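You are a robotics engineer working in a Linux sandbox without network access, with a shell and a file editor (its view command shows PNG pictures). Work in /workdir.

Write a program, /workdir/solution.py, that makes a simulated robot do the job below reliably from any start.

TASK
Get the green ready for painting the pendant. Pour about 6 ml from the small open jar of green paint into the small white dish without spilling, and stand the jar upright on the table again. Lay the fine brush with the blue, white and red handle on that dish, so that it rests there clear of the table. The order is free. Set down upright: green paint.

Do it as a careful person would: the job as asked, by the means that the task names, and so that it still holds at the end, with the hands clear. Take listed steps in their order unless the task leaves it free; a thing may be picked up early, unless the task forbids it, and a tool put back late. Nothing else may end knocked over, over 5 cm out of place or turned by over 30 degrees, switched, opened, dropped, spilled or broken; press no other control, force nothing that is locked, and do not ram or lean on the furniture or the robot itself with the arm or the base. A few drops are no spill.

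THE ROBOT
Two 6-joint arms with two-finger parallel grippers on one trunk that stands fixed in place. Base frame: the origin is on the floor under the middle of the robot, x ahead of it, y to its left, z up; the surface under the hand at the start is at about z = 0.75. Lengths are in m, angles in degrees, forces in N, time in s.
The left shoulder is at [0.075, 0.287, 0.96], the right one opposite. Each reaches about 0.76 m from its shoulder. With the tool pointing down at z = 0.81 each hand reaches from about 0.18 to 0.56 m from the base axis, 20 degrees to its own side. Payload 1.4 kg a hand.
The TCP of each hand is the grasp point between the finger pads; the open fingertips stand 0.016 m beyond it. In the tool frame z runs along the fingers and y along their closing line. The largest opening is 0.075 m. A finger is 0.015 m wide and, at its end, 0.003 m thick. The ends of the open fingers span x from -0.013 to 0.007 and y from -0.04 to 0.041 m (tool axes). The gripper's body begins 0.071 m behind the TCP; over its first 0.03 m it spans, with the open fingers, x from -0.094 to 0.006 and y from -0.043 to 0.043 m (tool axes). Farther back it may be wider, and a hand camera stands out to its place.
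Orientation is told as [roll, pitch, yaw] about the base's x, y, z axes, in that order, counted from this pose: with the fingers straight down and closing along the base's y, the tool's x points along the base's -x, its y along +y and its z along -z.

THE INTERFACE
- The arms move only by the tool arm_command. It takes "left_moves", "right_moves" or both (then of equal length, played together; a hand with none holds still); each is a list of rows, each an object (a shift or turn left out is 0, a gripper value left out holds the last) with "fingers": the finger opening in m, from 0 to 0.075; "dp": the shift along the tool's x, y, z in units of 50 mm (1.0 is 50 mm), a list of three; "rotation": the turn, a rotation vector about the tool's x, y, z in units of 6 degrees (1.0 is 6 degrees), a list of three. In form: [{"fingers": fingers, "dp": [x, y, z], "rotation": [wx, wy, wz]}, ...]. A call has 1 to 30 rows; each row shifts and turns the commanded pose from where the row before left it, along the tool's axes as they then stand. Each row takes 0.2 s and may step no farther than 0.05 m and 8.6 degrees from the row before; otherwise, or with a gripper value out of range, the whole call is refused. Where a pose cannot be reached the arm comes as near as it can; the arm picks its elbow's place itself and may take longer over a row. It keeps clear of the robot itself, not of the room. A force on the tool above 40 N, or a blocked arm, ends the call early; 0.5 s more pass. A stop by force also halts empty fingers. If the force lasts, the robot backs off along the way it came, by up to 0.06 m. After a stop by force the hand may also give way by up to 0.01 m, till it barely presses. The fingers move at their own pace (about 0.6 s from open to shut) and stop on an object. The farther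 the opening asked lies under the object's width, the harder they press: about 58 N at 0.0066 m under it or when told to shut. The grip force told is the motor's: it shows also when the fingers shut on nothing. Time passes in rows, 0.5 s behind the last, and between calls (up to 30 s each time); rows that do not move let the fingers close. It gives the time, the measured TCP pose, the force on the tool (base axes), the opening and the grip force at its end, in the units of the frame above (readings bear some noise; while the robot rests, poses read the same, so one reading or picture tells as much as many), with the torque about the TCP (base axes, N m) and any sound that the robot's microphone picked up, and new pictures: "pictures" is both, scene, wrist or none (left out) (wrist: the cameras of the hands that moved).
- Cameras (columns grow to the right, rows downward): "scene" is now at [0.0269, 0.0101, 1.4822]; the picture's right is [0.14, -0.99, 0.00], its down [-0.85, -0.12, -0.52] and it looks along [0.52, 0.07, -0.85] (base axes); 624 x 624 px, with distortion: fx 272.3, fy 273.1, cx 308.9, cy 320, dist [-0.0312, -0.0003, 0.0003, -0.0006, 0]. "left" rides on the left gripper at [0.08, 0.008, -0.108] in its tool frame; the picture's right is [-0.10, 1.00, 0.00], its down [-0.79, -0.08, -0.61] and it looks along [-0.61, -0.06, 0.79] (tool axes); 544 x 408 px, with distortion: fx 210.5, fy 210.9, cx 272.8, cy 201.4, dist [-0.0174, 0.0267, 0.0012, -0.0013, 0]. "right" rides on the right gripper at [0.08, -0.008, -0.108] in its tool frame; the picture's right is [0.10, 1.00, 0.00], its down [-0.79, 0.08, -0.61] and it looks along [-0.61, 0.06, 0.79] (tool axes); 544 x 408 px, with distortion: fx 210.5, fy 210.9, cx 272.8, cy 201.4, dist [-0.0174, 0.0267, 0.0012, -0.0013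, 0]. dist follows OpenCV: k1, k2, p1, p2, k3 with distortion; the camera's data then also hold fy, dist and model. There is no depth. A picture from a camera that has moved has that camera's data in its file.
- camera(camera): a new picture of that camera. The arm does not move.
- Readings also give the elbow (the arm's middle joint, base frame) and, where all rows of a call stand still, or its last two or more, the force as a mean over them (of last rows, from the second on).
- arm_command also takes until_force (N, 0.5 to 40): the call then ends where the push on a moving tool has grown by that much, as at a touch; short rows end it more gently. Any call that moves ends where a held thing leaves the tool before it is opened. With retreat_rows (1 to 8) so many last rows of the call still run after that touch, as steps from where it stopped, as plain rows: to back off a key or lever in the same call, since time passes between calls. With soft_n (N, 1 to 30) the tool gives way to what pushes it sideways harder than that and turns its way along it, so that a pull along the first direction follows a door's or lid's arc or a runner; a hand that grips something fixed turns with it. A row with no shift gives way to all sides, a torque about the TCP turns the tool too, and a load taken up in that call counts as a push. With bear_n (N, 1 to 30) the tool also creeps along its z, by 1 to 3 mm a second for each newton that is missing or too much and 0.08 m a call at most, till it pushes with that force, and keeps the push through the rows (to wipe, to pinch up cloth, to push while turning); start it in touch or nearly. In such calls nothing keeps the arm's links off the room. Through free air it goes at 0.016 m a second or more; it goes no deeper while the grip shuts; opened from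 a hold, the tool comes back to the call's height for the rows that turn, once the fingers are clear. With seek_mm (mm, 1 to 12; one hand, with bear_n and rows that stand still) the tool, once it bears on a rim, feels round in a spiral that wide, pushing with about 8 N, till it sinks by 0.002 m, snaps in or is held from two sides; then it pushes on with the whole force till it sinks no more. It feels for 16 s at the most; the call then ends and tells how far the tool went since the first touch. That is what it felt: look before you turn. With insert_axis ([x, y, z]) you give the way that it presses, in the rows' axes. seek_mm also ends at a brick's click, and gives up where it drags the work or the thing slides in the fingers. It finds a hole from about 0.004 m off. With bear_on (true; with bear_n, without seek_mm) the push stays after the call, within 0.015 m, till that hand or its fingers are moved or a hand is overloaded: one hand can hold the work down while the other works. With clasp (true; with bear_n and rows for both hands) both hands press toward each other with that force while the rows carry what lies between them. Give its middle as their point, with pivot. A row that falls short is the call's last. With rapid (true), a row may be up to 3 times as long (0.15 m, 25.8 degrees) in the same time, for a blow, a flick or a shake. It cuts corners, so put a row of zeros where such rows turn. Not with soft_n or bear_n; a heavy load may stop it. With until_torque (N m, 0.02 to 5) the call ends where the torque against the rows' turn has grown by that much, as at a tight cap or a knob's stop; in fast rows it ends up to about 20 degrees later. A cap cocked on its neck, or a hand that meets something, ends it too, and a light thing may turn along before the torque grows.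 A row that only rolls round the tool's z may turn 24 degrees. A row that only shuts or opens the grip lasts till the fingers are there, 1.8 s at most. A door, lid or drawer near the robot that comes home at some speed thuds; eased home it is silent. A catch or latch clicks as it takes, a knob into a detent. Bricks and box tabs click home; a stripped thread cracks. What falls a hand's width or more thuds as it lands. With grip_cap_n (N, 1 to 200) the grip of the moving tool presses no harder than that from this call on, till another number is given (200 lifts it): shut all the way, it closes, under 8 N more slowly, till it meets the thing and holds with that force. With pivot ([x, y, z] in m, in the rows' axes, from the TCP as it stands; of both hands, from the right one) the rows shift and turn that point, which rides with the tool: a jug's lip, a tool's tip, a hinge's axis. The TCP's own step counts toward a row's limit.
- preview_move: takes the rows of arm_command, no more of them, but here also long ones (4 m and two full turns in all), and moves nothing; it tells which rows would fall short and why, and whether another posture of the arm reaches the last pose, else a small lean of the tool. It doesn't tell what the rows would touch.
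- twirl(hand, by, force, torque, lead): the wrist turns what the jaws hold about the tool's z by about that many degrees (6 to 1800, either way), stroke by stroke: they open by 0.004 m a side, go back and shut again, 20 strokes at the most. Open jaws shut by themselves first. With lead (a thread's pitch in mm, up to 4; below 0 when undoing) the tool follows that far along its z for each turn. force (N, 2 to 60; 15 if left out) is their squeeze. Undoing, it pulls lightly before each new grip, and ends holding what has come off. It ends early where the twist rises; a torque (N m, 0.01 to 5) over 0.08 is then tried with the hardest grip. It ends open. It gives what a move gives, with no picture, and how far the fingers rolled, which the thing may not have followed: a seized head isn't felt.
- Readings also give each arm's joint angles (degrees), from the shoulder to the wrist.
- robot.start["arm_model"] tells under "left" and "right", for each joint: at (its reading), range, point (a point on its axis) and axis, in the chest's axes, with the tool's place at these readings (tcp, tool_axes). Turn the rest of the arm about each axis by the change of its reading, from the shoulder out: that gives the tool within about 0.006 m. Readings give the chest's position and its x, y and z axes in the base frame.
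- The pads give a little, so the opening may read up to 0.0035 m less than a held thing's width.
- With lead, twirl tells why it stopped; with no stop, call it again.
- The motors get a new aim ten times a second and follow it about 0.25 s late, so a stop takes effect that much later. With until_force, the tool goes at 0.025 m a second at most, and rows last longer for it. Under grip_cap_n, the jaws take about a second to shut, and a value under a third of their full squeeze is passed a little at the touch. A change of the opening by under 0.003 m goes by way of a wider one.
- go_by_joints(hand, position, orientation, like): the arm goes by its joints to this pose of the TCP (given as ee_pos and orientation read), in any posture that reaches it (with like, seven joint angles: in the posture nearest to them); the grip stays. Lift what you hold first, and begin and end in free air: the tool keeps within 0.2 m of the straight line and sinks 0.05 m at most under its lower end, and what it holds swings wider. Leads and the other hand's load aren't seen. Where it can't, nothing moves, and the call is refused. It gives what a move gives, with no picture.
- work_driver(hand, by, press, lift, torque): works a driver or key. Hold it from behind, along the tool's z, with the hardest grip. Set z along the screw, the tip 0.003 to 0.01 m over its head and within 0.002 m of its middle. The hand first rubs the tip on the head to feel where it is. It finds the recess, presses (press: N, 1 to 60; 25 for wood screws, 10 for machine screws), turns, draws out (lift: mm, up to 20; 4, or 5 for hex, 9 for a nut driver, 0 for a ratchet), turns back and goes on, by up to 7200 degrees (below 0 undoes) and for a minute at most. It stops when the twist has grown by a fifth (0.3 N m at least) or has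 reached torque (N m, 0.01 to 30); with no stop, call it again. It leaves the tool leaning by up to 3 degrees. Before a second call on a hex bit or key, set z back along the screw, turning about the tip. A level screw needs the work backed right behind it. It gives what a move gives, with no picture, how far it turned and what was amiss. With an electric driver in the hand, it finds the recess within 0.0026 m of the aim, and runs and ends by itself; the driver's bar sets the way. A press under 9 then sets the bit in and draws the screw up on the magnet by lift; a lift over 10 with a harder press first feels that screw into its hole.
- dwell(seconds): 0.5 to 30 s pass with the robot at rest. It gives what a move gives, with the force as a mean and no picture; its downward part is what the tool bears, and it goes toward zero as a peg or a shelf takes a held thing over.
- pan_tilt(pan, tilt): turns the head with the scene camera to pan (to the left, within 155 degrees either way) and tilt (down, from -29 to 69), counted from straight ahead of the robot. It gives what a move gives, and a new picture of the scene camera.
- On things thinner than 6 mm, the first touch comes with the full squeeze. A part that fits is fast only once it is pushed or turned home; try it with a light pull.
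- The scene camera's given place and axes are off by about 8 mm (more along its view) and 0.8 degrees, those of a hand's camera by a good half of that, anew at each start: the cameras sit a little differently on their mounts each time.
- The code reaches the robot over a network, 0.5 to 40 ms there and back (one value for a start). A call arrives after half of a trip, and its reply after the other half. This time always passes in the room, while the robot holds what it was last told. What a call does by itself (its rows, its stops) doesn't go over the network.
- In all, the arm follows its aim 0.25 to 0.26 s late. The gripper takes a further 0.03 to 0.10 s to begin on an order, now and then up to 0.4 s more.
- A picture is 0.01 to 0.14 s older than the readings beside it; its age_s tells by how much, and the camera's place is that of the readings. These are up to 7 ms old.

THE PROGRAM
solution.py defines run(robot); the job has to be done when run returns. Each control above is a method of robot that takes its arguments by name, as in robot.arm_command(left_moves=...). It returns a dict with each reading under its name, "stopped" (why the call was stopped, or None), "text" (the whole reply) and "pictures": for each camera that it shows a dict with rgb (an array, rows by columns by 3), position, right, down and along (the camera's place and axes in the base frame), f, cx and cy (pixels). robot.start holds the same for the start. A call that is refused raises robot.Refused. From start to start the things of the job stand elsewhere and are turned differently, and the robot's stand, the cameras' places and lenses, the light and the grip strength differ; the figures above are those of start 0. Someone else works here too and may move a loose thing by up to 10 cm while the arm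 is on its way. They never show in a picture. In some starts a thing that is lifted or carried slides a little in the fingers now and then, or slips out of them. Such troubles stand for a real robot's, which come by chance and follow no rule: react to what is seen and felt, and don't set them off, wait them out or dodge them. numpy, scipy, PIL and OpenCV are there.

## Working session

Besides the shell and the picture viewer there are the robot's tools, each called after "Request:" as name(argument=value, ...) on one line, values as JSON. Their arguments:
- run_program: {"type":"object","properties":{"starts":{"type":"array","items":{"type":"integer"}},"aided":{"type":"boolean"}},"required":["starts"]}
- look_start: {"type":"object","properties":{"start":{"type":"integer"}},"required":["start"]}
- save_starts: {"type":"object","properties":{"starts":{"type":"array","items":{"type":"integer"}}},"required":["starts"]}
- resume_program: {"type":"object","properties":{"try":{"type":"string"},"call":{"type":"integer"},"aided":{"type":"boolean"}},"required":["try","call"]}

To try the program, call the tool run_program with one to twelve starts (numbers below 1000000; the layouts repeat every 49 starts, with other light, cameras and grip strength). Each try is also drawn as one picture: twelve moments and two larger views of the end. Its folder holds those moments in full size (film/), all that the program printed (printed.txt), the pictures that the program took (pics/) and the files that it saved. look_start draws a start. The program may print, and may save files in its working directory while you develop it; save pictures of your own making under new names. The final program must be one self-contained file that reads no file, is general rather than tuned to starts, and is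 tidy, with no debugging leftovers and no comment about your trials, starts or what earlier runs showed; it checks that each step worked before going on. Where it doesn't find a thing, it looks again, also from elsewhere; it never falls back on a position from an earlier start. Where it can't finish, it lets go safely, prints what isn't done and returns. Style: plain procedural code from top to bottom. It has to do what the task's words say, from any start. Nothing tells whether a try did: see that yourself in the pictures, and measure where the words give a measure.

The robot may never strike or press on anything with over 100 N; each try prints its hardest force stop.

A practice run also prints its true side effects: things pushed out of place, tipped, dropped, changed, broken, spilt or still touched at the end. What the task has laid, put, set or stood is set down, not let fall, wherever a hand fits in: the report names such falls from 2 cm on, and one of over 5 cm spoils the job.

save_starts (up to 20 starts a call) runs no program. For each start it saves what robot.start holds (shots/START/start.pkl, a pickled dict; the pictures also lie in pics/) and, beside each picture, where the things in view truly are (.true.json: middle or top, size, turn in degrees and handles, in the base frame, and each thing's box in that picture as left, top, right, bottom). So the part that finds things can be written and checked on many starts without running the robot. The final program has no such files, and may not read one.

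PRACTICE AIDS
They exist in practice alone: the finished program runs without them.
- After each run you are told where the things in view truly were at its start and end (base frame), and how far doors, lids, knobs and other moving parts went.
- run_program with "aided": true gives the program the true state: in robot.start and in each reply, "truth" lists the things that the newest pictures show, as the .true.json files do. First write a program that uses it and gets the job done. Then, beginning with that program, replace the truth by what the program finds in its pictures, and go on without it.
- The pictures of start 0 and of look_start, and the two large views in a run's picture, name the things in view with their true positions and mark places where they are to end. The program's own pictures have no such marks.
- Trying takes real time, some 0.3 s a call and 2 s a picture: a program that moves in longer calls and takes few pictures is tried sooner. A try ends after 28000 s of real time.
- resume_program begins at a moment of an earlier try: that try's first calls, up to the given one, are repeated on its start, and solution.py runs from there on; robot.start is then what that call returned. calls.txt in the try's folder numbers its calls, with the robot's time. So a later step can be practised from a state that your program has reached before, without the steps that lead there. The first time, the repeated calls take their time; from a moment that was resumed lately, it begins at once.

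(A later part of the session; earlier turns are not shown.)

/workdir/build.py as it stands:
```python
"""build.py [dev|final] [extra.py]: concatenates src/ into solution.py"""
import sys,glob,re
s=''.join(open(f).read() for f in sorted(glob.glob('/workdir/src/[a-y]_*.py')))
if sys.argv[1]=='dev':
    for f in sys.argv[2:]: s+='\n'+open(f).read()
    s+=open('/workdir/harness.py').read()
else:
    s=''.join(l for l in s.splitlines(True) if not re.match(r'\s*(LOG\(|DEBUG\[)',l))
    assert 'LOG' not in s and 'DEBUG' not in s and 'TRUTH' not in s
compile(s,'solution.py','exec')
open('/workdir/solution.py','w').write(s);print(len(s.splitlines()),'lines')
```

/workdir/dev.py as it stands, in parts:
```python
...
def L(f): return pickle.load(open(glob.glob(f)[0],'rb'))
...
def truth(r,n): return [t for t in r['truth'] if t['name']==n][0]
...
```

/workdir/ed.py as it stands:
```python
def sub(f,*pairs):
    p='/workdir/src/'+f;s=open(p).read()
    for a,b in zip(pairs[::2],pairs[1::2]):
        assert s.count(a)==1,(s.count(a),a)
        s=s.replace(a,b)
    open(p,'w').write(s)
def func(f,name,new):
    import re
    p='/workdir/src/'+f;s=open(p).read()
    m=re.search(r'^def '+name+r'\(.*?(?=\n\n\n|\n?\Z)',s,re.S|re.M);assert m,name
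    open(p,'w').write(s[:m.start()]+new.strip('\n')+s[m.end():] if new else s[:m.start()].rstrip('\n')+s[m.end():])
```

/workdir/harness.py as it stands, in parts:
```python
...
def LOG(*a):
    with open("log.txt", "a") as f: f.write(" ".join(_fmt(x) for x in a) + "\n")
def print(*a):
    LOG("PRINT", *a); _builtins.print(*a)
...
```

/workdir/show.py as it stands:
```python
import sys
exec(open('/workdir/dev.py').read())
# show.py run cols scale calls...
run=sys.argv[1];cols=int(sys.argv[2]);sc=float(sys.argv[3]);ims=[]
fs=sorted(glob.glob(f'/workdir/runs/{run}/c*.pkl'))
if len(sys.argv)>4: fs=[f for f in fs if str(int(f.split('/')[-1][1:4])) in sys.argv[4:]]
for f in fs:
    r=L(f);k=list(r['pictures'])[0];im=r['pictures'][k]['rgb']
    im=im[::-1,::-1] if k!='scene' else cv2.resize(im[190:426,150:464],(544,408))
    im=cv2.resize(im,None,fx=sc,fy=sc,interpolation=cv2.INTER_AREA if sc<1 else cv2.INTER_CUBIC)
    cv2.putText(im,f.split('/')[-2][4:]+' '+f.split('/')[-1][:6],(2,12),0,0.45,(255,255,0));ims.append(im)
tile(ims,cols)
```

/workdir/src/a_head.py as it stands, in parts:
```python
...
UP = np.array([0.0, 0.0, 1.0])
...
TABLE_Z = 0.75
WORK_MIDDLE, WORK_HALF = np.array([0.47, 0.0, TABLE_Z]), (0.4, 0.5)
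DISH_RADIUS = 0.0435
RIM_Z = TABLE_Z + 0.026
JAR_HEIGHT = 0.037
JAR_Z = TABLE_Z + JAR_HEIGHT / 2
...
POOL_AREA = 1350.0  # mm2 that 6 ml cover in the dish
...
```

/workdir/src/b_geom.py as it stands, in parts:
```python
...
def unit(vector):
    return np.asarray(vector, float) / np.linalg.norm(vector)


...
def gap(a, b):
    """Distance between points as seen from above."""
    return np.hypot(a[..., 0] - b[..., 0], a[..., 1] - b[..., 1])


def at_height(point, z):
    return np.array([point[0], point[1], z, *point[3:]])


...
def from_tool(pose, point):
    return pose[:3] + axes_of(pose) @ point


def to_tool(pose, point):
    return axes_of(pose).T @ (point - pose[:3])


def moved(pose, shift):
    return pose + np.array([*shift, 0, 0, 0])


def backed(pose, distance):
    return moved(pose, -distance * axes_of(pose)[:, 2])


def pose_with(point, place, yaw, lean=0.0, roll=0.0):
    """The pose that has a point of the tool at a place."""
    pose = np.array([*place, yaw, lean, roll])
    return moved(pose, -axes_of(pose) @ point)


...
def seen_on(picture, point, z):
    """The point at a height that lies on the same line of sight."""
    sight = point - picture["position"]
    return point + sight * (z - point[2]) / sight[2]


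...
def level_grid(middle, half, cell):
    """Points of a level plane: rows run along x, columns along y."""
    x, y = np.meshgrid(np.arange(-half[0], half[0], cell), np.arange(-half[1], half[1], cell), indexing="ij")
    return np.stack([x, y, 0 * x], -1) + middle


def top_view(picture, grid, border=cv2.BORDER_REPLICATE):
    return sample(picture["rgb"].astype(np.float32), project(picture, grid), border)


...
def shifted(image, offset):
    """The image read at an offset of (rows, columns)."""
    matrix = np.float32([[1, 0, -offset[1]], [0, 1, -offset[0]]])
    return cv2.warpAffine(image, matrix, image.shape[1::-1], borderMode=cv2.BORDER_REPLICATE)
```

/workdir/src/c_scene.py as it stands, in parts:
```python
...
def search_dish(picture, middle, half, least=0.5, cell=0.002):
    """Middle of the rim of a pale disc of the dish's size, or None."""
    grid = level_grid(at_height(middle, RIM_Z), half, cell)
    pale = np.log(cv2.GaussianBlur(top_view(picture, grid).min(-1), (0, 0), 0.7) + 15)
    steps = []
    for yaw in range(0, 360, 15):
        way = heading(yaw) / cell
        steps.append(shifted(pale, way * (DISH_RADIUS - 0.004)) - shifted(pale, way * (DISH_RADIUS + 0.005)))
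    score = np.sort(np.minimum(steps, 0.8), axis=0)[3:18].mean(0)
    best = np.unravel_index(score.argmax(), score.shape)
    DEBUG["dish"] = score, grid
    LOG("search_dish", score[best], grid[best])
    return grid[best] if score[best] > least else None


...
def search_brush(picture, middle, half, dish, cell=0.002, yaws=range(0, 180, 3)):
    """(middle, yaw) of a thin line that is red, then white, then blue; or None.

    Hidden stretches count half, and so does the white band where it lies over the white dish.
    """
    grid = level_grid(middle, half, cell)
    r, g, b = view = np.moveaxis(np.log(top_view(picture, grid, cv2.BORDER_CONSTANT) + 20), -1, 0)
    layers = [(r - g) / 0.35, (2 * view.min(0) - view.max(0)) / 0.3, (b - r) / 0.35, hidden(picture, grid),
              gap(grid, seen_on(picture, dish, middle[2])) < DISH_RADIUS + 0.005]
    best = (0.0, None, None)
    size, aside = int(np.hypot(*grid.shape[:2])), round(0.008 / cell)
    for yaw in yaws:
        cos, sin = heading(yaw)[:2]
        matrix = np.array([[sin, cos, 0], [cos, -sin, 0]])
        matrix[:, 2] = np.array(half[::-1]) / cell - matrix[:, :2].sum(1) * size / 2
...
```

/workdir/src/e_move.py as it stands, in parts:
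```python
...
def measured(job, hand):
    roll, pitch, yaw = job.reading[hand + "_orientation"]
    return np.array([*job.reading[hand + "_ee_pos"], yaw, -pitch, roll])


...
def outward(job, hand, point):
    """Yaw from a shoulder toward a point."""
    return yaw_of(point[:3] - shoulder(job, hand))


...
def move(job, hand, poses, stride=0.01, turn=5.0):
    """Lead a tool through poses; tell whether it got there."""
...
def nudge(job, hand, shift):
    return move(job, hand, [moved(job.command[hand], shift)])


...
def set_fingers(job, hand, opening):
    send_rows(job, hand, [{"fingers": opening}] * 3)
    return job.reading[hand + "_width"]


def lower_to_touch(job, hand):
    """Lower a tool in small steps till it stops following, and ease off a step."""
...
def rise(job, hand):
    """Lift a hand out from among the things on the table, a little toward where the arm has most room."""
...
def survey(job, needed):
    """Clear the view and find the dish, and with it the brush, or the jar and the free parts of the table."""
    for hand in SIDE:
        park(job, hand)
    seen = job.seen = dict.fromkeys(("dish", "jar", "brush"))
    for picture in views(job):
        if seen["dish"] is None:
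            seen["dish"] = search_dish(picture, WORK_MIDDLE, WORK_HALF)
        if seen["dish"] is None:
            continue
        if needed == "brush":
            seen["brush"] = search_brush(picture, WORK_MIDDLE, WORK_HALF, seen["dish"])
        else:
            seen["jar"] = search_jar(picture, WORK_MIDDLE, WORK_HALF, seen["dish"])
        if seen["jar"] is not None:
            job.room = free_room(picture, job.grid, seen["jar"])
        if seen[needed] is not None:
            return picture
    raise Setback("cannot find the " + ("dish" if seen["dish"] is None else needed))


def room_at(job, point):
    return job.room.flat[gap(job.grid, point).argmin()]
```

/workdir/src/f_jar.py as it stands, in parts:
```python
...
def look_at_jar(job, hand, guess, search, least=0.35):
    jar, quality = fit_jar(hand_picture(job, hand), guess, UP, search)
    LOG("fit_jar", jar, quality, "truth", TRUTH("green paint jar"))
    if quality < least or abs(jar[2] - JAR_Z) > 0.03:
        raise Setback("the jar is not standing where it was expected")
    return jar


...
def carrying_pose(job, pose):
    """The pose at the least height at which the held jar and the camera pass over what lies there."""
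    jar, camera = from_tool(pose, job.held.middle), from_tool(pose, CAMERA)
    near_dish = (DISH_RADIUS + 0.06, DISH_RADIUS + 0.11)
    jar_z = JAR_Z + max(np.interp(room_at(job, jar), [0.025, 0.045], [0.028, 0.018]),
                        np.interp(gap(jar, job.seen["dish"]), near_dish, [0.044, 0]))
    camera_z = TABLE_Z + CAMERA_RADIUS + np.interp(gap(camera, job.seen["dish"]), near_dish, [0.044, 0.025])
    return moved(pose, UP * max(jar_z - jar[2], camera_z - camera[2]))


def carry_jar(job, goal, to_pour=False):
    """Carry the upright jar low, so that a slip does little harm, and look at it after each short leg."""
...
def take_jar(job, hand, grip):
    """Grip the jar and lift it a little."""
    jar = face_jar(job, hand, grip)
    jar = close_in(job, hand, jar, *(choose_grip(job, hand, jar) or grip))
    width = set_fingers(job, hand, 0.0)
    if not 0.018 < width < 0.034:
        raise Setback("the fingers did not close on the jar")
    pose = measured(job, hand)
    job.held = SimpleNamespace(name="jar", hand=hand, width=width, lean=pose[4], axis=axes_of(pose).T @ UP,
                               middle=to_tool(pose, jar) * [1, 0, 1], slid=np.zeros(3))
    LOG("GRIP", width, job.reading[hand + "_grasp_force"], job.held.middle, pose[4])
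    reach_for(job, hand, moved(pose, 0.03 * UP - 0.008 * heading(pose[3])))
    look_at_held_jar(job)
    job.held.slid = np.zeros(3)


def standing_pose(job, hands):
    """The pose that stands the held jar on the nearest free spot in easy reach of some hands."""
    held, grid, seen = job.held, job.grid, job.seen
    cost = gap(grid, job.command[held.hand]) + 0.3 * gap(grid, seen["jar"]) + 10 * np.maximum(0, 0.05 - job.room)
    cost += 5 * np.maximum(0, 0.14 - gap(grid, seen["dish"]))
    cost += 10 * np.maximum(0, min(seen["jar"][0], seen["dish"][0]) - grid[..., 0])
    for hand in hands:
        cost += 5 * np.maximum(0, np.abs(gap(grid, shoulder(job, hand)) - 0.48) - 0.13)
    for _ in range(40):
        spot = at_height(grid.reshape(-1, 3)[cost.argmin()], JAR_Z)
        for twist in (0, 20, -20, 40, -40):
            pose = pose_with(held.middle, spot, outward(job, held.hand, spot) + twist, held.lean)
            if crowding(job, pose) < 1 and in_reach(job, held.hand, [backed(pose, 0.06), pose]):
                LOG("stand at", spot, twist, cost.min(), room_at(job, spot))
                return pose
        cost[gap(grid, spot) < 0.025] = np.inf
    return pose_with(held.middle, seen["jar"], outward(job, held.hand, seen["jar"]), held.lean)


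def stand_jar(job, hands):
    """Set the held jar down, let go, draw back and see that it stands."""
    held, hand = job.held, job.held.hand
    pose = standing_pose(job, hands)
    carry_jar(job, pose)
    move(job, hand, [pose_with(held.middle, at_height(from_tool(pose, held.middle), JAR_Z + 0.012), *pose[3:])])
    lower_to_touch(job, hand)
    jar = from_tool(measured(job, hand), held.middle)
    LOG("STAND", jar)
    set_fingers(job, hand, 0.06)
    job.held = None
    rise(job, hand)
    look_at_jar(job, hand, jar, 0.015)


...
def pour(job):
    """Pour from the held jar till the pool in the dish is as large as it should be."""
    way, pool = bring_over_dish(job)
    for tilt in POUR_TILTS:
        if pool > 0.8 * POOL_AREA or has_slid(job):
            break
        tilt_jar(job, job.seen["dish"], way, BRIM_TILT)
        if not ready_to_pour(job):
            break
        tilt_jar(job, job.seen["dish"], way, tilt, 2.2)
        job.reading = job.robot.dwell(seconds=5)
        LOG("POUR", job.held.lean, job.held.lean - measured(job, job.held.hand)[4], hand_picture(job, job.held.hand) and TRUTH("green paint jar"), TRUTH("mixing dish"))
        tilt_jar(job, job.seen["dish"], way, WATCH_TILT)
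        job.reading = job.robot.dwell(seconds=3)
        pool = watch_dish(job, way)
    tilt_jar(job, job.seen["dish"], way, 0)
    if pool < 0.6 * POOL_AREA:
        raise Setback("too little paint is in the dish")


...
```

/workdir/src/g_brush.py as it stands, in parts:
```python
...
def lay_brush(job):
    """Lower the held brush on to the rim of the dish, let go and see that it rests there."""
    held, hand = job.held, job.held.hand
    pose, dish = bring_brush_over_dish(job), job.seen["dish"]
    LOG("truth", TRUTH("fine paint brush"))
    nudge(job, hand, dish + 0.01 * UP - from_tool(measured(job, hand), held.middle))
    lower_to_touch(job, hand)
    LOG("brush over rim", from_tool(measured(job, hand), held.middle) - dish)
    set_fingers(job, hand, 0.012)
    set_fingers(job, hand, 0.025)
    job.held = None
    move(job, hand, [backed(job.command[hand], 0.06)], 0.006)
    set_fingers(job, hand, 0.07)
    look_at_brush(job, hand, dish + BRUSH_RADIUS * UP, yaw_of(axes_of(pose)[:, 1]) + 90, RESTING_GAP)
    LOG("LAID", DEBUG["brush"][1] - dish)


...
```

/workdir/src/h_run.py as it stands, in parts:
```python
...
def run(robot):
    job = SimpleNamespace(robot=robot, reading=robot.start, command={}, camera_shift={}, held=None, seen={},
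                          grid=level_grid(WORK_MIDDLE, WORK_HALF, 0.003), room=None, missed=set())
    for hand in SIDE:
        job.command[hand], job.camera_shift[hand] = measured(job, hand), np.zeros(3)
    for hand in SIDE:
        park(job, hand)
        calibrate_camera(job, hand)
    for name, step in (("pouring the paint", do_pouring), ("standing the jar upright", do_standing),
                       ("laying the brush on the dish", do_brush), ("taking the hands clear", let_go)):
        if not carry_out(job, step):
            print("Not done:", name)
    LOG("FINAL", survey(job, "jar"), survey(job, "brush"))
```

View /workdir/pics/m.png

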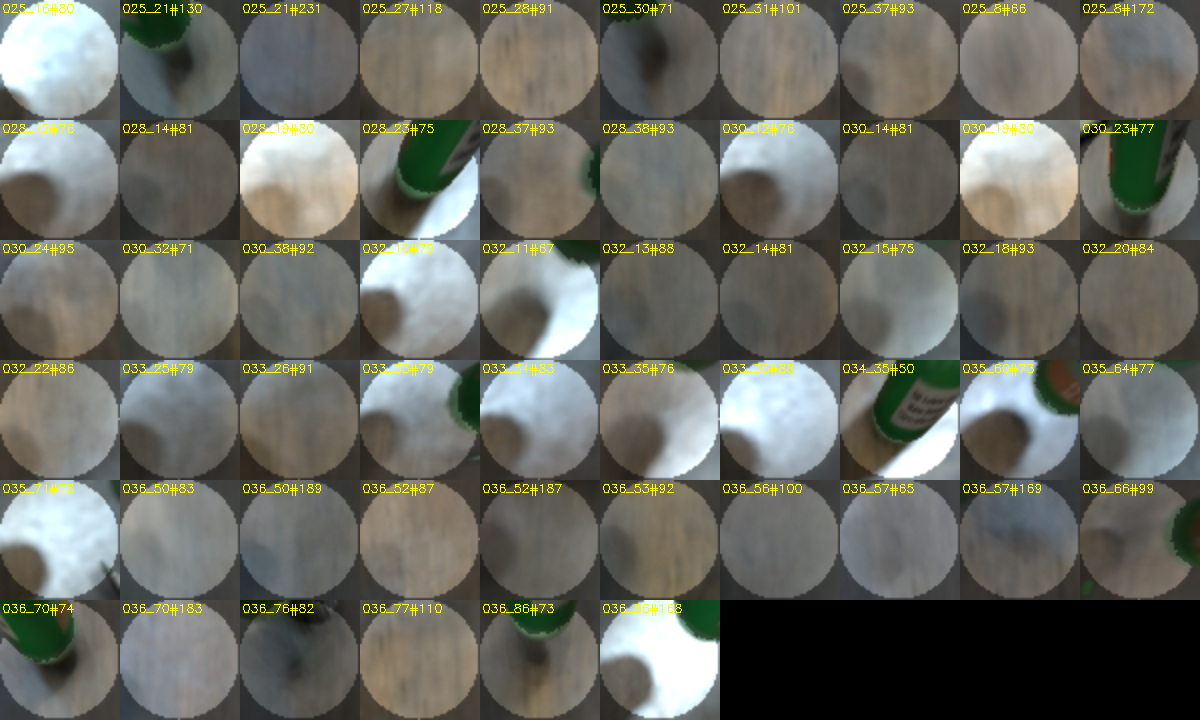

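```bash
cd /workdir && ls shots/0 shots/0/pics && head -c 600 shots/0/pics/*scene.true.json
```

```text
shots/0:
pics
start.pkl

shots/0/pics:
000_left.json
000_left.png
000_left.true.json
000_right.json
000_right.png
000_right.true.json
000_scene.json
000_scene.png
000_scene.true.json
{"time_s": 0.0, "things": [{"name": "green paint jar", "centre": [0.511, -0.175, 0.768], "size": [0.031, 0.031, 0.037], "yaw": 130.0, "tilt": 0, "foot_top_z": [0.75, 0.787], "box": [377, 305, 389, 319]}, {"name": "mixing dish", "centre": [0.468, 0.062, 0.763], "size": [0.088, 0.086, 0.026], "yaw": -158.0, "tilt": 0, "foot_top_z": [0.75, 0.776], "box": [292, 302, 321, 327]}, {"name": "work table", "top": [0.765, -0.05, 0.75], "size": [1.44, 0.59], "yaw": -90.0}, {"name": "fine paint brush", "centre": [0.482, -0.114, 0.753], "size": [0.19, 0.005, 0.005], "yaw": 180.0, "tilt": 0, "foot_top_z": [0
```

```bash
cd /workdir && cat > t22.py <<'E'
exec(open('/workdir/dev.py').read())
import os
R=[];seen=set()
for d in sorted(glob.glob('/workdir/runs/03[0-9]_start*')+glob.glob('/workdir/runs/02[5-9]_start*')):
    s=d.split('start')[1]
    if not os.path.exists(d+'/c005_scene.pkl') or s in seen: continue
    t=open(d+'/log.txt').read()
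    g=lambda k:np.array(re.search(k+r'[^\[\n]*\[([-\d.e ]+)\]',t)[1].split(),float)
    try: dish,jar,hj=g('search_dish'),g('search_jar'),g('fit_jar')
    except: continue
    seen.add(s)
    r=L(d+'/c005_scene.pkl');P=r['pictures']['scene'];eye=P['position']
    turn=Rotation.from_rotvec(np.cross(unit(jar-eye),unit(at_height(hj,JAR_Z)-eye)))
    tj=np.array(truth(r,'green paint jar')['centre'])
    out=[]
    # pendant by centroid of pale blob
    tp=np.array(truth(r,'half-painted pendant')['centre'])
    grid=level_grid(tp+(jar-tj)*[.7,.7,0],(0.045,0.045),0.001);v=top_view(P,grid)[...,0];m=v>(np.percentile(v,95)+np.percentile(v,30))/2
    lab,n=ndimage.label(ndimage.binary_closing(m,iterations=3));m=ndimage.binary_fill_holes(lab==np.bincount(lab[lab>0]).argmax())
    pend=grid[m].mean(0)
    for p,tr in ((dish,np.array(truth(r,'mixing dish')['centre'])),(pend,tp)):
        out+=[gap(p,tr),gap(p+hj-jar,tr),gap(seen_on(P,eye+turn.apply(p-eye),p[2]),tr)]
    R.append([gap(jar,tj),gap(hj,tj)]+out)
R=np.array(R)*1e3;print(len(R));print('jar head, hand | dish none shift rot | pendant none shift rot');print(R.mean(0));print(np.percentile(R,90,0));print(R.max(0))
E
python t22.py
```

```text
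Traceback (most recent call last):
  File "/workdir/t22.py", line 17, in <module>
    tp=np.array(truth(r,'half-painted pendant')['centre'])
                ~~~~~^^^^^^^^^^^^^^^^^^^^^^^^^^
  File "<string>", line 37, in truth
IndexError: list index out of range
```

```bash
cd /workdir && sed -i "s/    tp=np.array(truth(r,'half-painted pendant')\['centre'\])/    tp=np.array(truth(r,'work table')['top'])+[-0.215,-0.001,0.001]/" t22.py && python t22.py
```

```text
41
jar head, hand | dish none shift rot | pendant none shift rot
[13.9  9.1 11.2 13.1 10.  12.8 10.6  9.3]
[23.1 13.2 17.2 20.3 14.5 20.  15.8 13. ]
[33.1 38.9 22.2 41.7 32.7 29.1 38.9 33.7]
```

```bash
cd /workdir && sed -i "s/    seen.add(s)/    seen.add(s);h0=hj;hj=np.array(re.findall(r'fit_jar \\\\[(.*?)\\\\]',t.split('GRIP')[0])[-1].split(),float)\n    if gap(h0,hj)>.012: print(d,(h0-hj)*1e3)/" t22.py && python t22.py
```

```text
/workdir/runs/025_start31 [-17.   -3.7  -4. ]
/workdir/runs/028_start38 [-37.5 -17.2  24.9]
/workdir/runs/030_start32 [-12.6  -7.9   5.1]
/workdir/runs/032_start20 [-14.2  -0.8   0. ]
/workdir/runs/033_start25 [-12.2   4.7   0.5]
/workdir/runs/033_start36 [-19.5   6.6  -2.8]
/workdir/runs/036_start50 [ -9.  -10.6   4.8]
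/workdir/runs/036_start52 [-15.1 -12.6  -1.6]
/workdir/runs/036_start77 [-9.4  8.6 -4.9]
41
jar head, hand | dish none shift rot | pendant none shift rot
[13.9  6.9 11.2 10.1  7.8 12.8  8.4  7.6]
[23.1 10.3 17.2 18.1 13.8 20.  13.9 11.8]
[33.1 22.9 22.2 28.  24.9 29.1 25.7 27.9]
```

```bash
cd /workdir && cat ed.py && cat > e1.py <<'E'
from ed import *
sub('a_head.py','''WORK_MIDDLE, WORK_HALF = np.array([0.47, 0.0, TABLE_Z]), (0.4, 0.5)
''','''WORK_MIDDLE, WORK_HALF = np.array([0.47, 0.0, TABLE_Z]), (0.4, 0.5)
MAP_CELL = 0.003
''')
sub('h_run.py','level_grid(WORK_MIDDLE, WORK_HALF, 0.003)','level_grid(WORK_MIDDLE, WORK_HALF, MAP_CELL)')
sub('c_scene.py','''    grid = level_grid(at_height(middle, RIM_Z), half, cell)
    pale''','''    grid = level_grid(middle, half, cell)
    pale''')
sub('e_move.py','search_dish(picture, WORK_MIDDLE, WORK_HALF)','search_dish(picture, at_height(WORK_MIDDLE, RIM_Z), WORK_HALF)')
sub('f_jar.py','''    jar_z = JAR_Z + max(np.interp(room_at(job, jar), [0.025, 0.045], [0.028, 0.018]),
                        np.interp(gap(jar, job.seen["dish"]), near_dish, [0.044, 0]))
''','''    jar_z = job.held.stood[2] + max(np.interp(room_at(job, jar), [0.03, 0.05], [0.028, 0.02]),
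                                    np.interp(gap(jar, job.seen["dish"]), near_dish, [0.044, 0]))
''','''                               middle=to_tool(pose, jar) * [1, 0, 1], slid=np.zeros(3))
''','''                               middle=to_tool(pose, jar) * [1, 0, 1], slid=np.zeros(3), stood=jar)
    # The head's map of the table is off by as much as its place for the jar was.
    job.room = shifted(job.room, (job.seen["jar"] - jar) / MAP_CELL)
''','''    held, grid, seen = job.held, job.grid, job.seen
    cost = gap(grid, job.command[held.hand]) + 0.3 * gap(grid, seen["jar"]) + 10 * np.maximum(0, 0.05 - job.room)
    cost += 5 * np.maximum(0, 0.14 - gap(grid, seen["dish"]))
    cost += 10 * np.maximum(0, min(seen["jar"][0], seen["dish"][0]) - grid[..., 0])
''','''    held, grid, dish = job.held, job.grid, job.seen["dish"]
    cost = gap(grid, job.command[held.hand]) + 0.3 * gap(grid, held.stood) + 10 * np.maximum(0, 0.05 - job.room)
    cost += 5 * np.maximum(0, 0.14 - gap(grid, dish))
    cost += 10 * np.maximum(0, min(held.stood[0], dish[0]) - grid[..., 0])
''','''pose_with(held.middle, seen["jar"], outward(job, held.hand, seen["jar"]), held.lean)''','''pose_with(held.middle, held.stood, outward(job, held.hand, held.stood), held.lean)''',
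'pool > 0.8 * POOL_AREA','pool > 0.88 * POOL_AREA')
func('f_jar.py','stand_jar','''def lower_jar(job, hands):
    """Carry the held jar to a free spot and lower it till it touches; tell where it is then."""
    held, hand = job.held, job.held.hand
    pose = standing_pose(job, hands)
    carry_jar(job, pose)
    move(job, hand, [moved(pose, UP * (held.stood[2] + 0.016 - from_tool(pose, held.middle)[2]))])
    lower_to_touch(job, hand)
    LOG("STAND", from_tool(measured(job, hand), held.middle), "dz", from_tool(measured(job, hand), held.middle)[2] - held.stood[2])
    return from_tool(measured(job, hand), held.middle)


def stand_jar(job, hands):
    """Set the held jar down on the bare table, let go, draw back and see that it stands."""
    hand = job.held.hand
    jar = lower_jar(job, hands)
    for _ in range(2):
        if jar[2] > job.held.stood[2] + 0.004:  # something lies under it
            job.room = np.minimum(job.room, gap(job.grid, jar) - 0.025)
            nudge(job, hand, 0.03 * UP)
            jar = lower_jar(job, hands)
    set_fingers(job, hand, 0.06)
    job.held = None
    rise(job, hand)
    look_at_jar(job, hand, jar, 0.015)
''')
sub('g_brush.py','''[backed(job.command[hand], 0.06)], 0.006)''','''[moved(backed(job.command[hand], 0.02), 0.04 * UP)], 0.006)''')
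E
python e1.py && python build.py dev && grep -n "def lower_jar" -B3 -A32 src/f_jar.py
```

```text
def sub(f,*pairs):
    p='/workdir/src/'+f;s=open(p).read()
    for a,b in zip(pairs[::2],pairs[1::2]):
        assert s.count(a)==1,(s.count(a),a)
        s=s.replace(a,b)
    open(p,'w').write(s)
def func(f,name,new):
    import re
    p='/workdir/src/'+f;s=open(p).read()
    m=re.search(r'^def '+name+r'\(.*?(?=\n\n\n|\n?\Z)',s,re.S|re.M);assert m,name
    open(p,'w').write(s[:m.start()]+new.strip('\n')+s[m.end():] if new else s[:m.start()].rstrip('\n')+s[m.end():])
1205 lines
158-    return pose_with(held.middle, held.stood, outward(job, held.hand, held.stood), held.lean)
159-
160-
161:def lower_jar(job, hands):
162-    """Carry the held jar to a free spot and lower it till it touches; tell where it is then."""
163-    held, hand = job.held, job.held.hand
164-    pose = standing_pose(job, hands)
165-    carry_jar(job, pose)
166-    move(job, hand, [moved(pose, UP * (held.stood[2] + 0.016 - from_tool(pose, held.middle)[2]))])
167-    lower_to_touch(job, hand)
168-    LOG("STAND", from_tool(measured(job, hand), held.middle), "dz", from_tool(measured(job, hand), held.middle)[2] - held.stood[2])
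169-    return from_tool(measured(job, hand), held.middle)
170-
171-
172-def stand_jar(job, hands):
173-    """Set the held jar down on the bare table, let go, draw back and see that it stands."""
174-    hand = job.held.hand
175-    jar = lower_jar(job, hands)
176-    for _ in range(2):
177-        if jar[2] > job.held.stood[2] + 0.004:  # something lies under it
178-            job.room = np.minimum(job.room, gap(job.grid, jar) - 0.025)
179-            nudge(job, hand, 0.03 * UP)
180-            jar = lower_jar(job, hands)
181-    set_fingers(job, hand, 0.06)
182-    job.held = None
183-    rise(job, hand)
184-    look_at_jar(job, hand, jar, 0.015)
185-
186-
187-# ---------------------------------------------------------------- pouring
188-
189-def pouring_pose(job, held, dish, way, tilt):
190-    """The pose that holds the jar tilted forward, its lip over the dish once paint can run.
191-
192-    The jar tips across the arm's plane, where the wrist has the range for it.
193-    """
```

```bash
cd /workdir && cat > exp/p6.py <<'E'
# test of the touch-height check alone: keep the head's map unshifted
_take_jar = take_jar
def take_jar(job, hand, grip):
    room = job.room
    _take_jar(job, hand, grip)
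    job.room = room
E
python build.py dev exp/p6.py
```

```text
1212 lines
```

Request:
run_program(starts=[76,52,70], aided=true)

```text
start 76: the program ran to its end; ended at 239 s after 316 calls; force stops 0; side effects: none; picture: runs/037_start76/film.png
truly, at the start (base frame, m): green paint jar middle [0.64, -0.035, 0.768], turned -36.0 degrees; mixing dish middle [0.253, 0.115, 0.763], turned 134.0 degrees; work table top [0.715, 0.05, 0.75], turned -90.0 degrees; fine paint brush middle [0.252, -0.117, 0.753], turned 42.0 degrees; sponge middle [0.48, -0.45, 0.766]; wooden liner brush middle [0.465, -0.295, 0.753], turned 103.0 degrees; half-painted pendant middle [0.5, 0.049, 0.751], turned -90.0 degrees; cotton bud middle [0.535, -0.31, 0.752], turned 70.0 degrees; flat paint brush middle [0.455, 0.385, 0.754], turned -98.0 degrees; necklace middle [0.572, -0.412, 0.752], turned -90.0 degrees; cotton bud middle [0.558, -0.335, 0.752], turned 81.0 degrees; resin brush middle [0.488, 0.385, 0.753], turned -94.0 degrees; blue paint jar lid middle [0.575, -0.225, 0.785], turned -80.0 degrees; blue paint jar middle [0.575, -0.225, 0.768], turned -80.0 degrees; green paint jar lid middle [0.552, -0.047, 0.755], turned -90.0 degrees; water glass middle [0.65, -0.315, 0.787], turned -90.0 degrees
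truly, at the end (base frame, m): green paint jar middle [0.351, 0.006, 0.768], turned -13.0 degrees; mixing dish middle [0.253, 0.115, 0.763], turned 134.0 degrees; work table top [0.715, 0.05, 0.75], turned -90.0 degrees; fine paint brush middle [0.257, 0.127, 0.778], turned 80.0 degrees; sponge middle [0.48, -0.45, 0.766]; flat paint brush middle [0.455, 0.385, 0.754], turned -98.0 degrees; resin brush middle [0.488, 0.385, 0.753], turned -94.0 degrees; wooden liner brush middle [0.465, -0.295, 0.753], turned 103.0 degrees; yellow pendant middle [0.53, 0.61, 0.805], turned -90.0 degrees; banding wheel middle [0.53, 0.61, 0.798], turned to -0.0 degrees (shut 0.0, open 360.0); cotton bud middle [0.535, -0.31, 0.752], turned 70.0 degrees; necklace middle [0.572, -0.412, 0.752], turned -90.0 degrees; cotton bud middle [0.558, -0.335, 0.752], turned 81.0 degrees; banding wheel base middle [0.53, 0.61, 0.768], turned -90.0 degrees; pencil middle [0.43, 0.67, 0.754], turned -86.0 degrees; blue paint jar lid middle [0.575, -0.225, 0.785], turned -80.0 degrees
truly, parts that move: banding wheel turns from 0 (shut) to 360 (open) degrees: -0 at the start, -0 to -0 on the way, -0 at the end
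Setback: the jar is not standing where it was expected

start 52: the program ran to its end; ended at 220 s after 290 calls; force stops 0; side effects: none; picture: runs/037_start52/film.png
truly, at the start (base frame, m): green paint jar middle [0.662, -0.027, 0.768], turned 26.0 degrees; mixing dish middle [0.522, 0.119, 0.763], turned -162.0 degrees; work table top [0.715, 0.0, 0.75], turned -90.0 degrees; fine paint brush middle [0.436, -0.137, 0.753], turned 2.0 degrees; half-painted pendant middle [0.5, -0.001, 0.751], turned -90.0 degrees; flat paint brush middle [0.455, 0.335, 0.754], turned -98.0 degrees; green paint jar lid middle [0.552, -0.097, 0.755], turned -90.0 degrees; resin brush middle [0.488, 0.335, 0.753], turned -94.0 degrees; wooden liner brush middle [0.465, -0.345, 0.753], turned 103.0 degrees; blue paint jar lid middle [0.575, -0.275, 0.785], turned -80.0 degrees; blue paint jar middle [0.575, -0.275, 0.768], turned -80.0 degrees; cotton bud middle [0.535, -0.36, 0.752], turned 70.0 degrees; red and white earring middle [0.647, -0.174, 0.751], turned 122.0 degrees; cotton bud middle [0.558, -0.385, 0.752], turned 81.0 degrees
truly, at the end (base frame, m): green paint jar middle [0.66, 0.163, 0.768], turned 14.0 degrees; mixing dish middle [0.521, 0.116, 0.763], turned -152.0 degrees; work table top [0.715, 0.0, 0.75], turned -90.0 degrees; fine paint brush middle [0.525, 0.115, 0.778], turned -37.0 degrees; flat paint brush middle [0.455, 0.335, 0.754], turned -98.0 degrees; yellow pendant middle [0.53, 0.56, 0.805], turned -90.0 degrees; banding wheel middle [0.53, 0.56, 0.798], turned to -0.0 degrees (shut 0.0, open 360.0); sponge middle [0.48, -0.5, 0.766]; resin brush middle [0.488, 0.335, 0.753], turned -94.0 degrees; wooden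 liner brush middle [0.465, -0.345, 0.753], turned 103.0 degrees; pencil middle [0.43, 0.62, 0.754], turned -86.0 degrees; banding wheel base middle [0.53, 0.56, 0.768], turned -90.0 degrees; cotton bud middle [0.535, -0.36, 0.752], turned 70.0 degrees; cotton bud middle [0.558, -0.385, 0.752], turned 81.0 degrees; necklace middle [0.572, -0.462, 0.752], turned -90.0 degrees; blue paint jar lid middle [0.575, -0.275, 0.785], turned -80.0 degrees
truly, parts that move: banding wheel turns from 0 (shut) to 360 (open) degrees: -0 at the start, -0 to -0 on the way, -0 at the end

start 70: the program ran to its end; ended at 214 s after 293 calls; force stops 0; side effects: none; picture: runs/037_start70/film.png
truly, at the start (base frame, m): green paint jar middle [0.654, -0.093, 0.768], turned 28.0 degrees; mixing dish middle [0.39, 0.247, 0.763], turned 88.0 degrees; work table top [0.765, 0.05, 0.75], turned -90.0 degrees; fine paint brush middle [0.312, -0.143, 0.753], turned -38.0 degrees; sponge middle [0.53, -0.45, 0.766]; wooden liner brush middle [0.515, -0.295, 0.753], turned 103.0 degrees; flat paint brush middle [0.505, 0.385, 0.754], turned -98.0 degrees; resin brush middle [0.538, 0.385, 0.753], turned -94.0 degrees; half-painted pendant middle [0.55, 0.048, 0.751], turned -90.0 degrees; cotton bud middle [0.585, -0.31, 0.752], turned 70.0 degrees; cotton bud middle [0.608, -0.335, 0.752], turned 81.0 degrees; necklace middle [0.622, -0.412, 0.752], turned -90.0 degrees; blue paint jar lid middle [0.625, -0.225, 0.785], turned -80.0 degrees; blue paint jar middle [0.625, -0.225, 0.768], turned -80.0 degrees; green paint jar lid middle [0.602, -0.047, 0.755], turned -90.0 degrees
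truly, at the end (base frame, m): green paint jar middle [0.506, 0.164, 0.768], turned 74.0 degrees; mixing dish middle [0.39, 0.246, 0.763], turned 84.0 degrees; work table top [0.765, 0.05, 0.75], turned -90.0 degrees; fine paint brush middle [0.385, 0.249, 0.778], turned -22.0 degrees; sponge middle [0.53, -0.45, 0.766]; flat paint brush middle [0.505, 0.385, 0.754], turned -98.0 degrees; wooden liner brush middle [0.515, -0.295, 0.753], turned 103.0 degrees; resin brush middle [0.538, 0.385, 0.753], turned -94.0 degrees; yellow pendant middle [0.58, 0.61, 0.805], turned -90.0 degrees; banding wheel middle [0.58, 0.61, 0.798], turned to -0.0 degrees (shut 0.0, open 360.0); cotton bud middle [0.585, -0.31, 0.752], turned 70.0 degrees; necklace middle [0.622, -0.412, 0.752], turned -90.0 degrees; cotton bud middle [0.608, -0.335, 0.752], turned 81.0 degrees; pencil middle [0.48, 0.67, 0.754], turned -86.0 degrees; banding wheel base middle [0.58, 0.61, 0.768], turned -90.0 degrees; blue paint jar lid middle [0.625, -0.225, 0.785], turned -80.0 degrees
truly, parts that move: banding wheel turns from 0 (shut) to 360 (open) degrees: -0 at the start, -0 to -0 on the way, -0 at the end
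```

```bash
cd /workdir && grep -v " pv " runs/037_start76/log.txt | sed -n '/^GRIP/,/^POUR/p' | grep -v "P 1 " | cut -c1-150 | head -75; grep STAND runs/037*/log.txt
```

```text
GRIP 0.0285 58 [0.0025 -0 0.0022] 44.1
   #75 t=31.1 r 11 [0.6302 -0.0328 0.8] [0 -43.5 24.5] F [11.1 5 -2] w 0.0285 57.9
held jar [0.0034 -0.0009 0.0007] 0.6862 0.0009315 truth [[0.633 -0.039 0.789] -36 1]
stand at [0.595 0.007 0.7685] 0 0.134 0.04696
   #78 t=34.3 r 7 [0.5972 0.0061 0.7988] [0 -43.3 29.2] F [12 6.6 -2.7] w 0.0285 58
held jar [0.0039 -0.0009 0.0005] 0.7416 0.0002811 truth [[0.601 -0.001 0.787] -31 1]
   #80 t=36.5 r 2 [0.6006 0.0086 0.7986] [0.1 -44.7 29.2] F [2.6 1.7 0.1] w 0.0285 58.1
   #81 t=37.3 r 1 [0.6007 0.0087 0.7984] [0.1 -44.8 29.2] F [-0.2 -0.3 1.2] w 0.0285 58.3
   #82 t=38.0 r 1 [0.6013 0.0094 0.7978] [0.1 -45.1 29.2] F [-6 -3 2.1] w 0.0285 58.4
   #83 t=38.7 r 1 [0.6018 0.0094 0.796] [0.1 -45.2 29.2] F [-0.1 -1.4 1.7] w 0.0285 57.7
   #84 t=39.5 r 1 [0.6016 0.0094 0.7927] [0.1 -45.1 29.2] F [-2.9 -2.3 2.6] w 0.0285 57.8
   #85 t=40.2 r 1 [0.6022 0.0095 0.7904] [0.1 -45.3 29.2] F [0.5 0.3 1.7] w 0.0285 57.5
   #86 t=40.9 r 1 [0.6018 0.0091 0.7859] [0.1 -45.1 29.2] F [0.5 0.4 1.3] w 0.0285 58.3
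   #87 t=41.6 r 1 [0.6016 0.0093 0.7824] [0.1 -45 29.2] F [0.8 0.4 0.7] w 0.0285 57.9
   #88 t=42.4 r 1 [0.6023 0.0095 0.7809] [0.1 -45.2 29.1] F [1.1 0.2 1.9] w 0.0285 58
   #89 t=43.1 r 1 [0.6028 0.0103 0.7793] [0.1 -45.5 29.2] F [0.3 0.1 2.9] w 0.0285 57.5
   #90 t=43.8 r 1 [0.6038 0.0106 0.7786] [0.1 -45.7 29.2] F [-2.9 -1.6 2.2] w 0.0285 58.5
   #91 t=44.6 r 1 [0.6047 0.0111 0.7784] [0.1 -46 29.1] F [-5.1 -4.2 3.5] w 0.0285 58.4
   #92 t=45.3 r 1 [0.6061 0.0122 0.7784] [0.1 -46.5 29.2] F [-1.9 -0.7 4.2] w 0.0285 58.7
   #93 t=46.0 r 1 [0.6061 0.0124 0.7785] [0.1 -46.5 29.3] F [-10.5 -6.6 4.5] w 0.0285 57.7
STAND [0.6045 0.0105 0.7753] dz 0.0004177
   #94 t=47.4 r 3 [0.6054 0.0117 0.7758] [0 -46.1 29.3] F [-6.5 -2.2 2.4] w 0.0605 0
   #95 t=49.7 r 9 [0.5851 -0.0007 0.8372] [0 -44.5 29.3] F [6.8 3.8 -0.5] w 0.0605 0.2
fit_jar [0.6066 0.0094 0.7804] 0.7337 truth [[0.614 0.006 0.768] -29 0]
   #97 t=54.9 r 17 [0.3427 -0.4411 1.019] [0.1 -50.7 -0.7] F [2.5 -0.8 0.3] w 0.0605 0
   #98 picture scene
search_dish 0.7947 [0.264 0.118 0.776]
search_jar 1.006 [0.643 0.004 0.7685]
way left [100 0 0] [0.01 -0.015]
grip left 0 43 0.3
   #131 t=58.7 l 3 [0.339 0.4407 1.02] [-0.2 -49.8 0.3] F [0 0 -0.5] w 0.065 0
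   #132 t=63.2 l 20 [0.5821 0.0352 0.8523] [0 -43.5 -27.1] F [-10.6 6 0.1] w 0.065 0
fit_jar [0.6096 0.0091 0.7705] 0.737 truth [[0.614 0.006 0.768] -29 0]
grip left -30 43 0.3
   #142 t=68.7 l 14 [0.5925 0.0339 0.803] [-0.4 -43 -57.8] F [-7.5 3.4 1] w 0.065 0.2
fit_jar [0.6007 0.0332 0.7832] 0.5607 truth [[0.614 0.006 0.768] -29 0]
miss [0.0081 -0.0005 -0.0172] 43
   #146 t=71.5 l 5 [0.6009 0.0315 0.7856] [-0.3 -43.1 -57.8] F [-9.3 3.8 0.9] w 0.065 0.2
fit_jar [0.6007 0.0332 0.7832] -0.03226 truth [[0.614 0.006 0.768] -29 0]
PRINT Setback: the jar is not standing where it was expected
   #148 t=74.6 l 3 [0.6012 0.032 0.7861] [-0.3 -43.1 -57.8] F [0.3 -0.1 -0.4] w 0.0699 0.1
   #149 t=76.3 l 6 [0.588 0.0385 0.8298] [-0.5 -42.9 -57.6] F [3.2 -1.4 -1.6] w 0.0699 0
   #150 t=79.8 l 15 [0.343 0.4421 1.017] [1 -50.2 -0.5] F [3.8 0.7 2.3] w 0.0699 0
   #151 t=81.0 r 3 [0.3418 -0.4406 1.019] [0.1 -50.6 -0.6] F [1.7 0.3 0.1] w 0.0702 0
   #152 picture scene
search_dish 0.7934 [0.264 0.118 0.776]
search_jar 1.006 [0.643 0.004 0.7685]
way left [100 0 0] [0.01 -0.015]
grip left 0 43 0.3
   #185 t=84.8 l 3 [0.3431 0.4416 1.017] [0.8 -50.3 -0.5] F [2.4 0.3 1] w 0.0649 0
   #186 t=89.3 l 20 [0.5766 0.0292 0.8575] [-1.1 -43.5 -26.7] F [-8.5 5.9 -0.3] w 0.0649 0.1
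fit_jar [0.6094 0.009 0.771] 0.7445 truth [[0.614 0.006 0.768] -29 0]
grip left -30 43 0.3
   #196 t=94.8 l 14 [0.5872 0.0275 0.8095] [-0.9 -43.6 -58] F [-9.5 3.1 0.9] w 0.0649 0.1
fit_jar [0.6147 0.0039 0.7684] 0.6346 truth [[0.614 0.006 0.768] -29 0]
miss [0.0273 -0.0235 -0.0387] 43
   #200 t=99.4 l 14 [0.6191 0.003 0.7744] [-0.3 -44.3 -58.3] F [-2.6 2 0.1] w 0.0649 0.1
fit_jar [0.6146 0.0034 0.7684] 0.5452 truth [[0.614 0.006 0.768] -29 0]
miss [-0.0031 -0.0019 -0.0034] 43
   #204 t=101.5 l 2 [0.6168 0.0007 0.7712] [-0.4 -44.2 -58.3] F [1.7 -0.5 1.3] w 0.0649 0.1
fit_jar [0.6142 0.0043 0.769] 0.5445 truth [[0.614 0.006 0.768] -29 0]
miss [-0.0005 0.0003 0.0005] 43
   #207 t=104.0 l 3 [0.6162 -0.0001 0.7705] [-0.3 -44 -58.1] F [1.1 -0.9 1.4] w 0.0278 57.6
GRIP 0.0278 57.6 [0.0045 0 -0.0022] 44
   #209 t=106.7 l 11 [0.6066 0.0032 0.7927] [-1.4 -43.5 -57.3] F [6.5 -2.1 -2.4] w 0.024 57.7
held jar [0.019 0.0002 0.0086] 0.5902 0.01812 truth [[0.603 0.007 0.769] -27 3]
   #211 t=110.1 l 8 [0.5349 0.0025 0.819] [-1.9 -43.3 -53.3] F [7.6 -2.6 -1.6] w 0.024 57.6
held jar [0.0184 0.0002 0.0143] 0.6656 0.002085 truth [[0.531 0.005 0.796] -23 4]
   #213 t=113.2 l 7 [0.467 0.008 0.8219] [-1.7 -43 -49.4] F [6.6 -3.2 -0.6] w 0.024 57.9
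held jar [0.0181 0.0003 0.0146] 0.6543 0.001954 truth [[0.464 0.01 0.799] -19 4]
   #215 t=116.5 l 7 [0.4025 0.0205 0.8145] [-1.4 -43.2 -45.5] F [4.4 -0.6 -3.7] w 0.024 57.8
held jar [0.018 0.0001 0.0147] 0.6796 0.001898 truth [[0.4 0.023 0.793] -15 4]
   #217 t=119.7 l 7 [0.3441 0.0386 0.834] [-1.1 -44.1 -41.8] F [4.2 -2.3 -2.3] w 0.024 57.9
held jar [0.018 0.0002 0.0148] 0.6821 0.001909 truth [[0.341 0.04 0.812] -11 3]
way left [100 0 0] [0.01 -0.015]
runs/037_start52/log.txt:STAND [0.5982 -0.0181 0.7571] dz -8.838e-05
runs/037_start52/log.txt:STAND [0.6581 0.1667 0.7699] dz -0.0004107
runs/037_start70/log.txt:STAND [0.5505 -0.0711 0.7791] dz 0.0006677
runs/037_start70/log.txt:STAND [0.5033 0.1672 0.7583] dz -0.003003
runs/037_start76/log.txt:STAND [0.6045 0.0105 0.7753] dz 0.0004177
runs/037_start76/log.txt:STAND [0.3517 0.0073 0.7675] dz -0.001451
```

```bash
cd /workdir && for f in runs/03*/log.txt; do grep -v "^   " $f | grep -A1 "^GRIP" | grep "^held" | sed 's/.*\] \([0-9.e-]*\) \([0-9.e-]*\) truth.*/\2/'; done | sort -g | awk '{printf "%.1f ", $1*1000}'; python show.py 037_start76 3 0.8 133 143 147 205 210 212
```

```text
0.1 0.1 0.2 0.2 0.2 0.2 0.3 0.3 0.4 0.4 0.4 0.4 0.4 0.4 0.5 0.5 0.5 0.5 0.5 0.5 0.5 0.6 0.6 0.6 0.6 0.7 0.7 0.7 0.7 0.7 0.8 0.8 0.8 0.8 0.8 0.8 0.8 0.8 0.8 0.9 1.0 1.1 1.1 1.2 1.2 1.2 1.3 1.5 1.9 3.3 6.7 18.1 
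```

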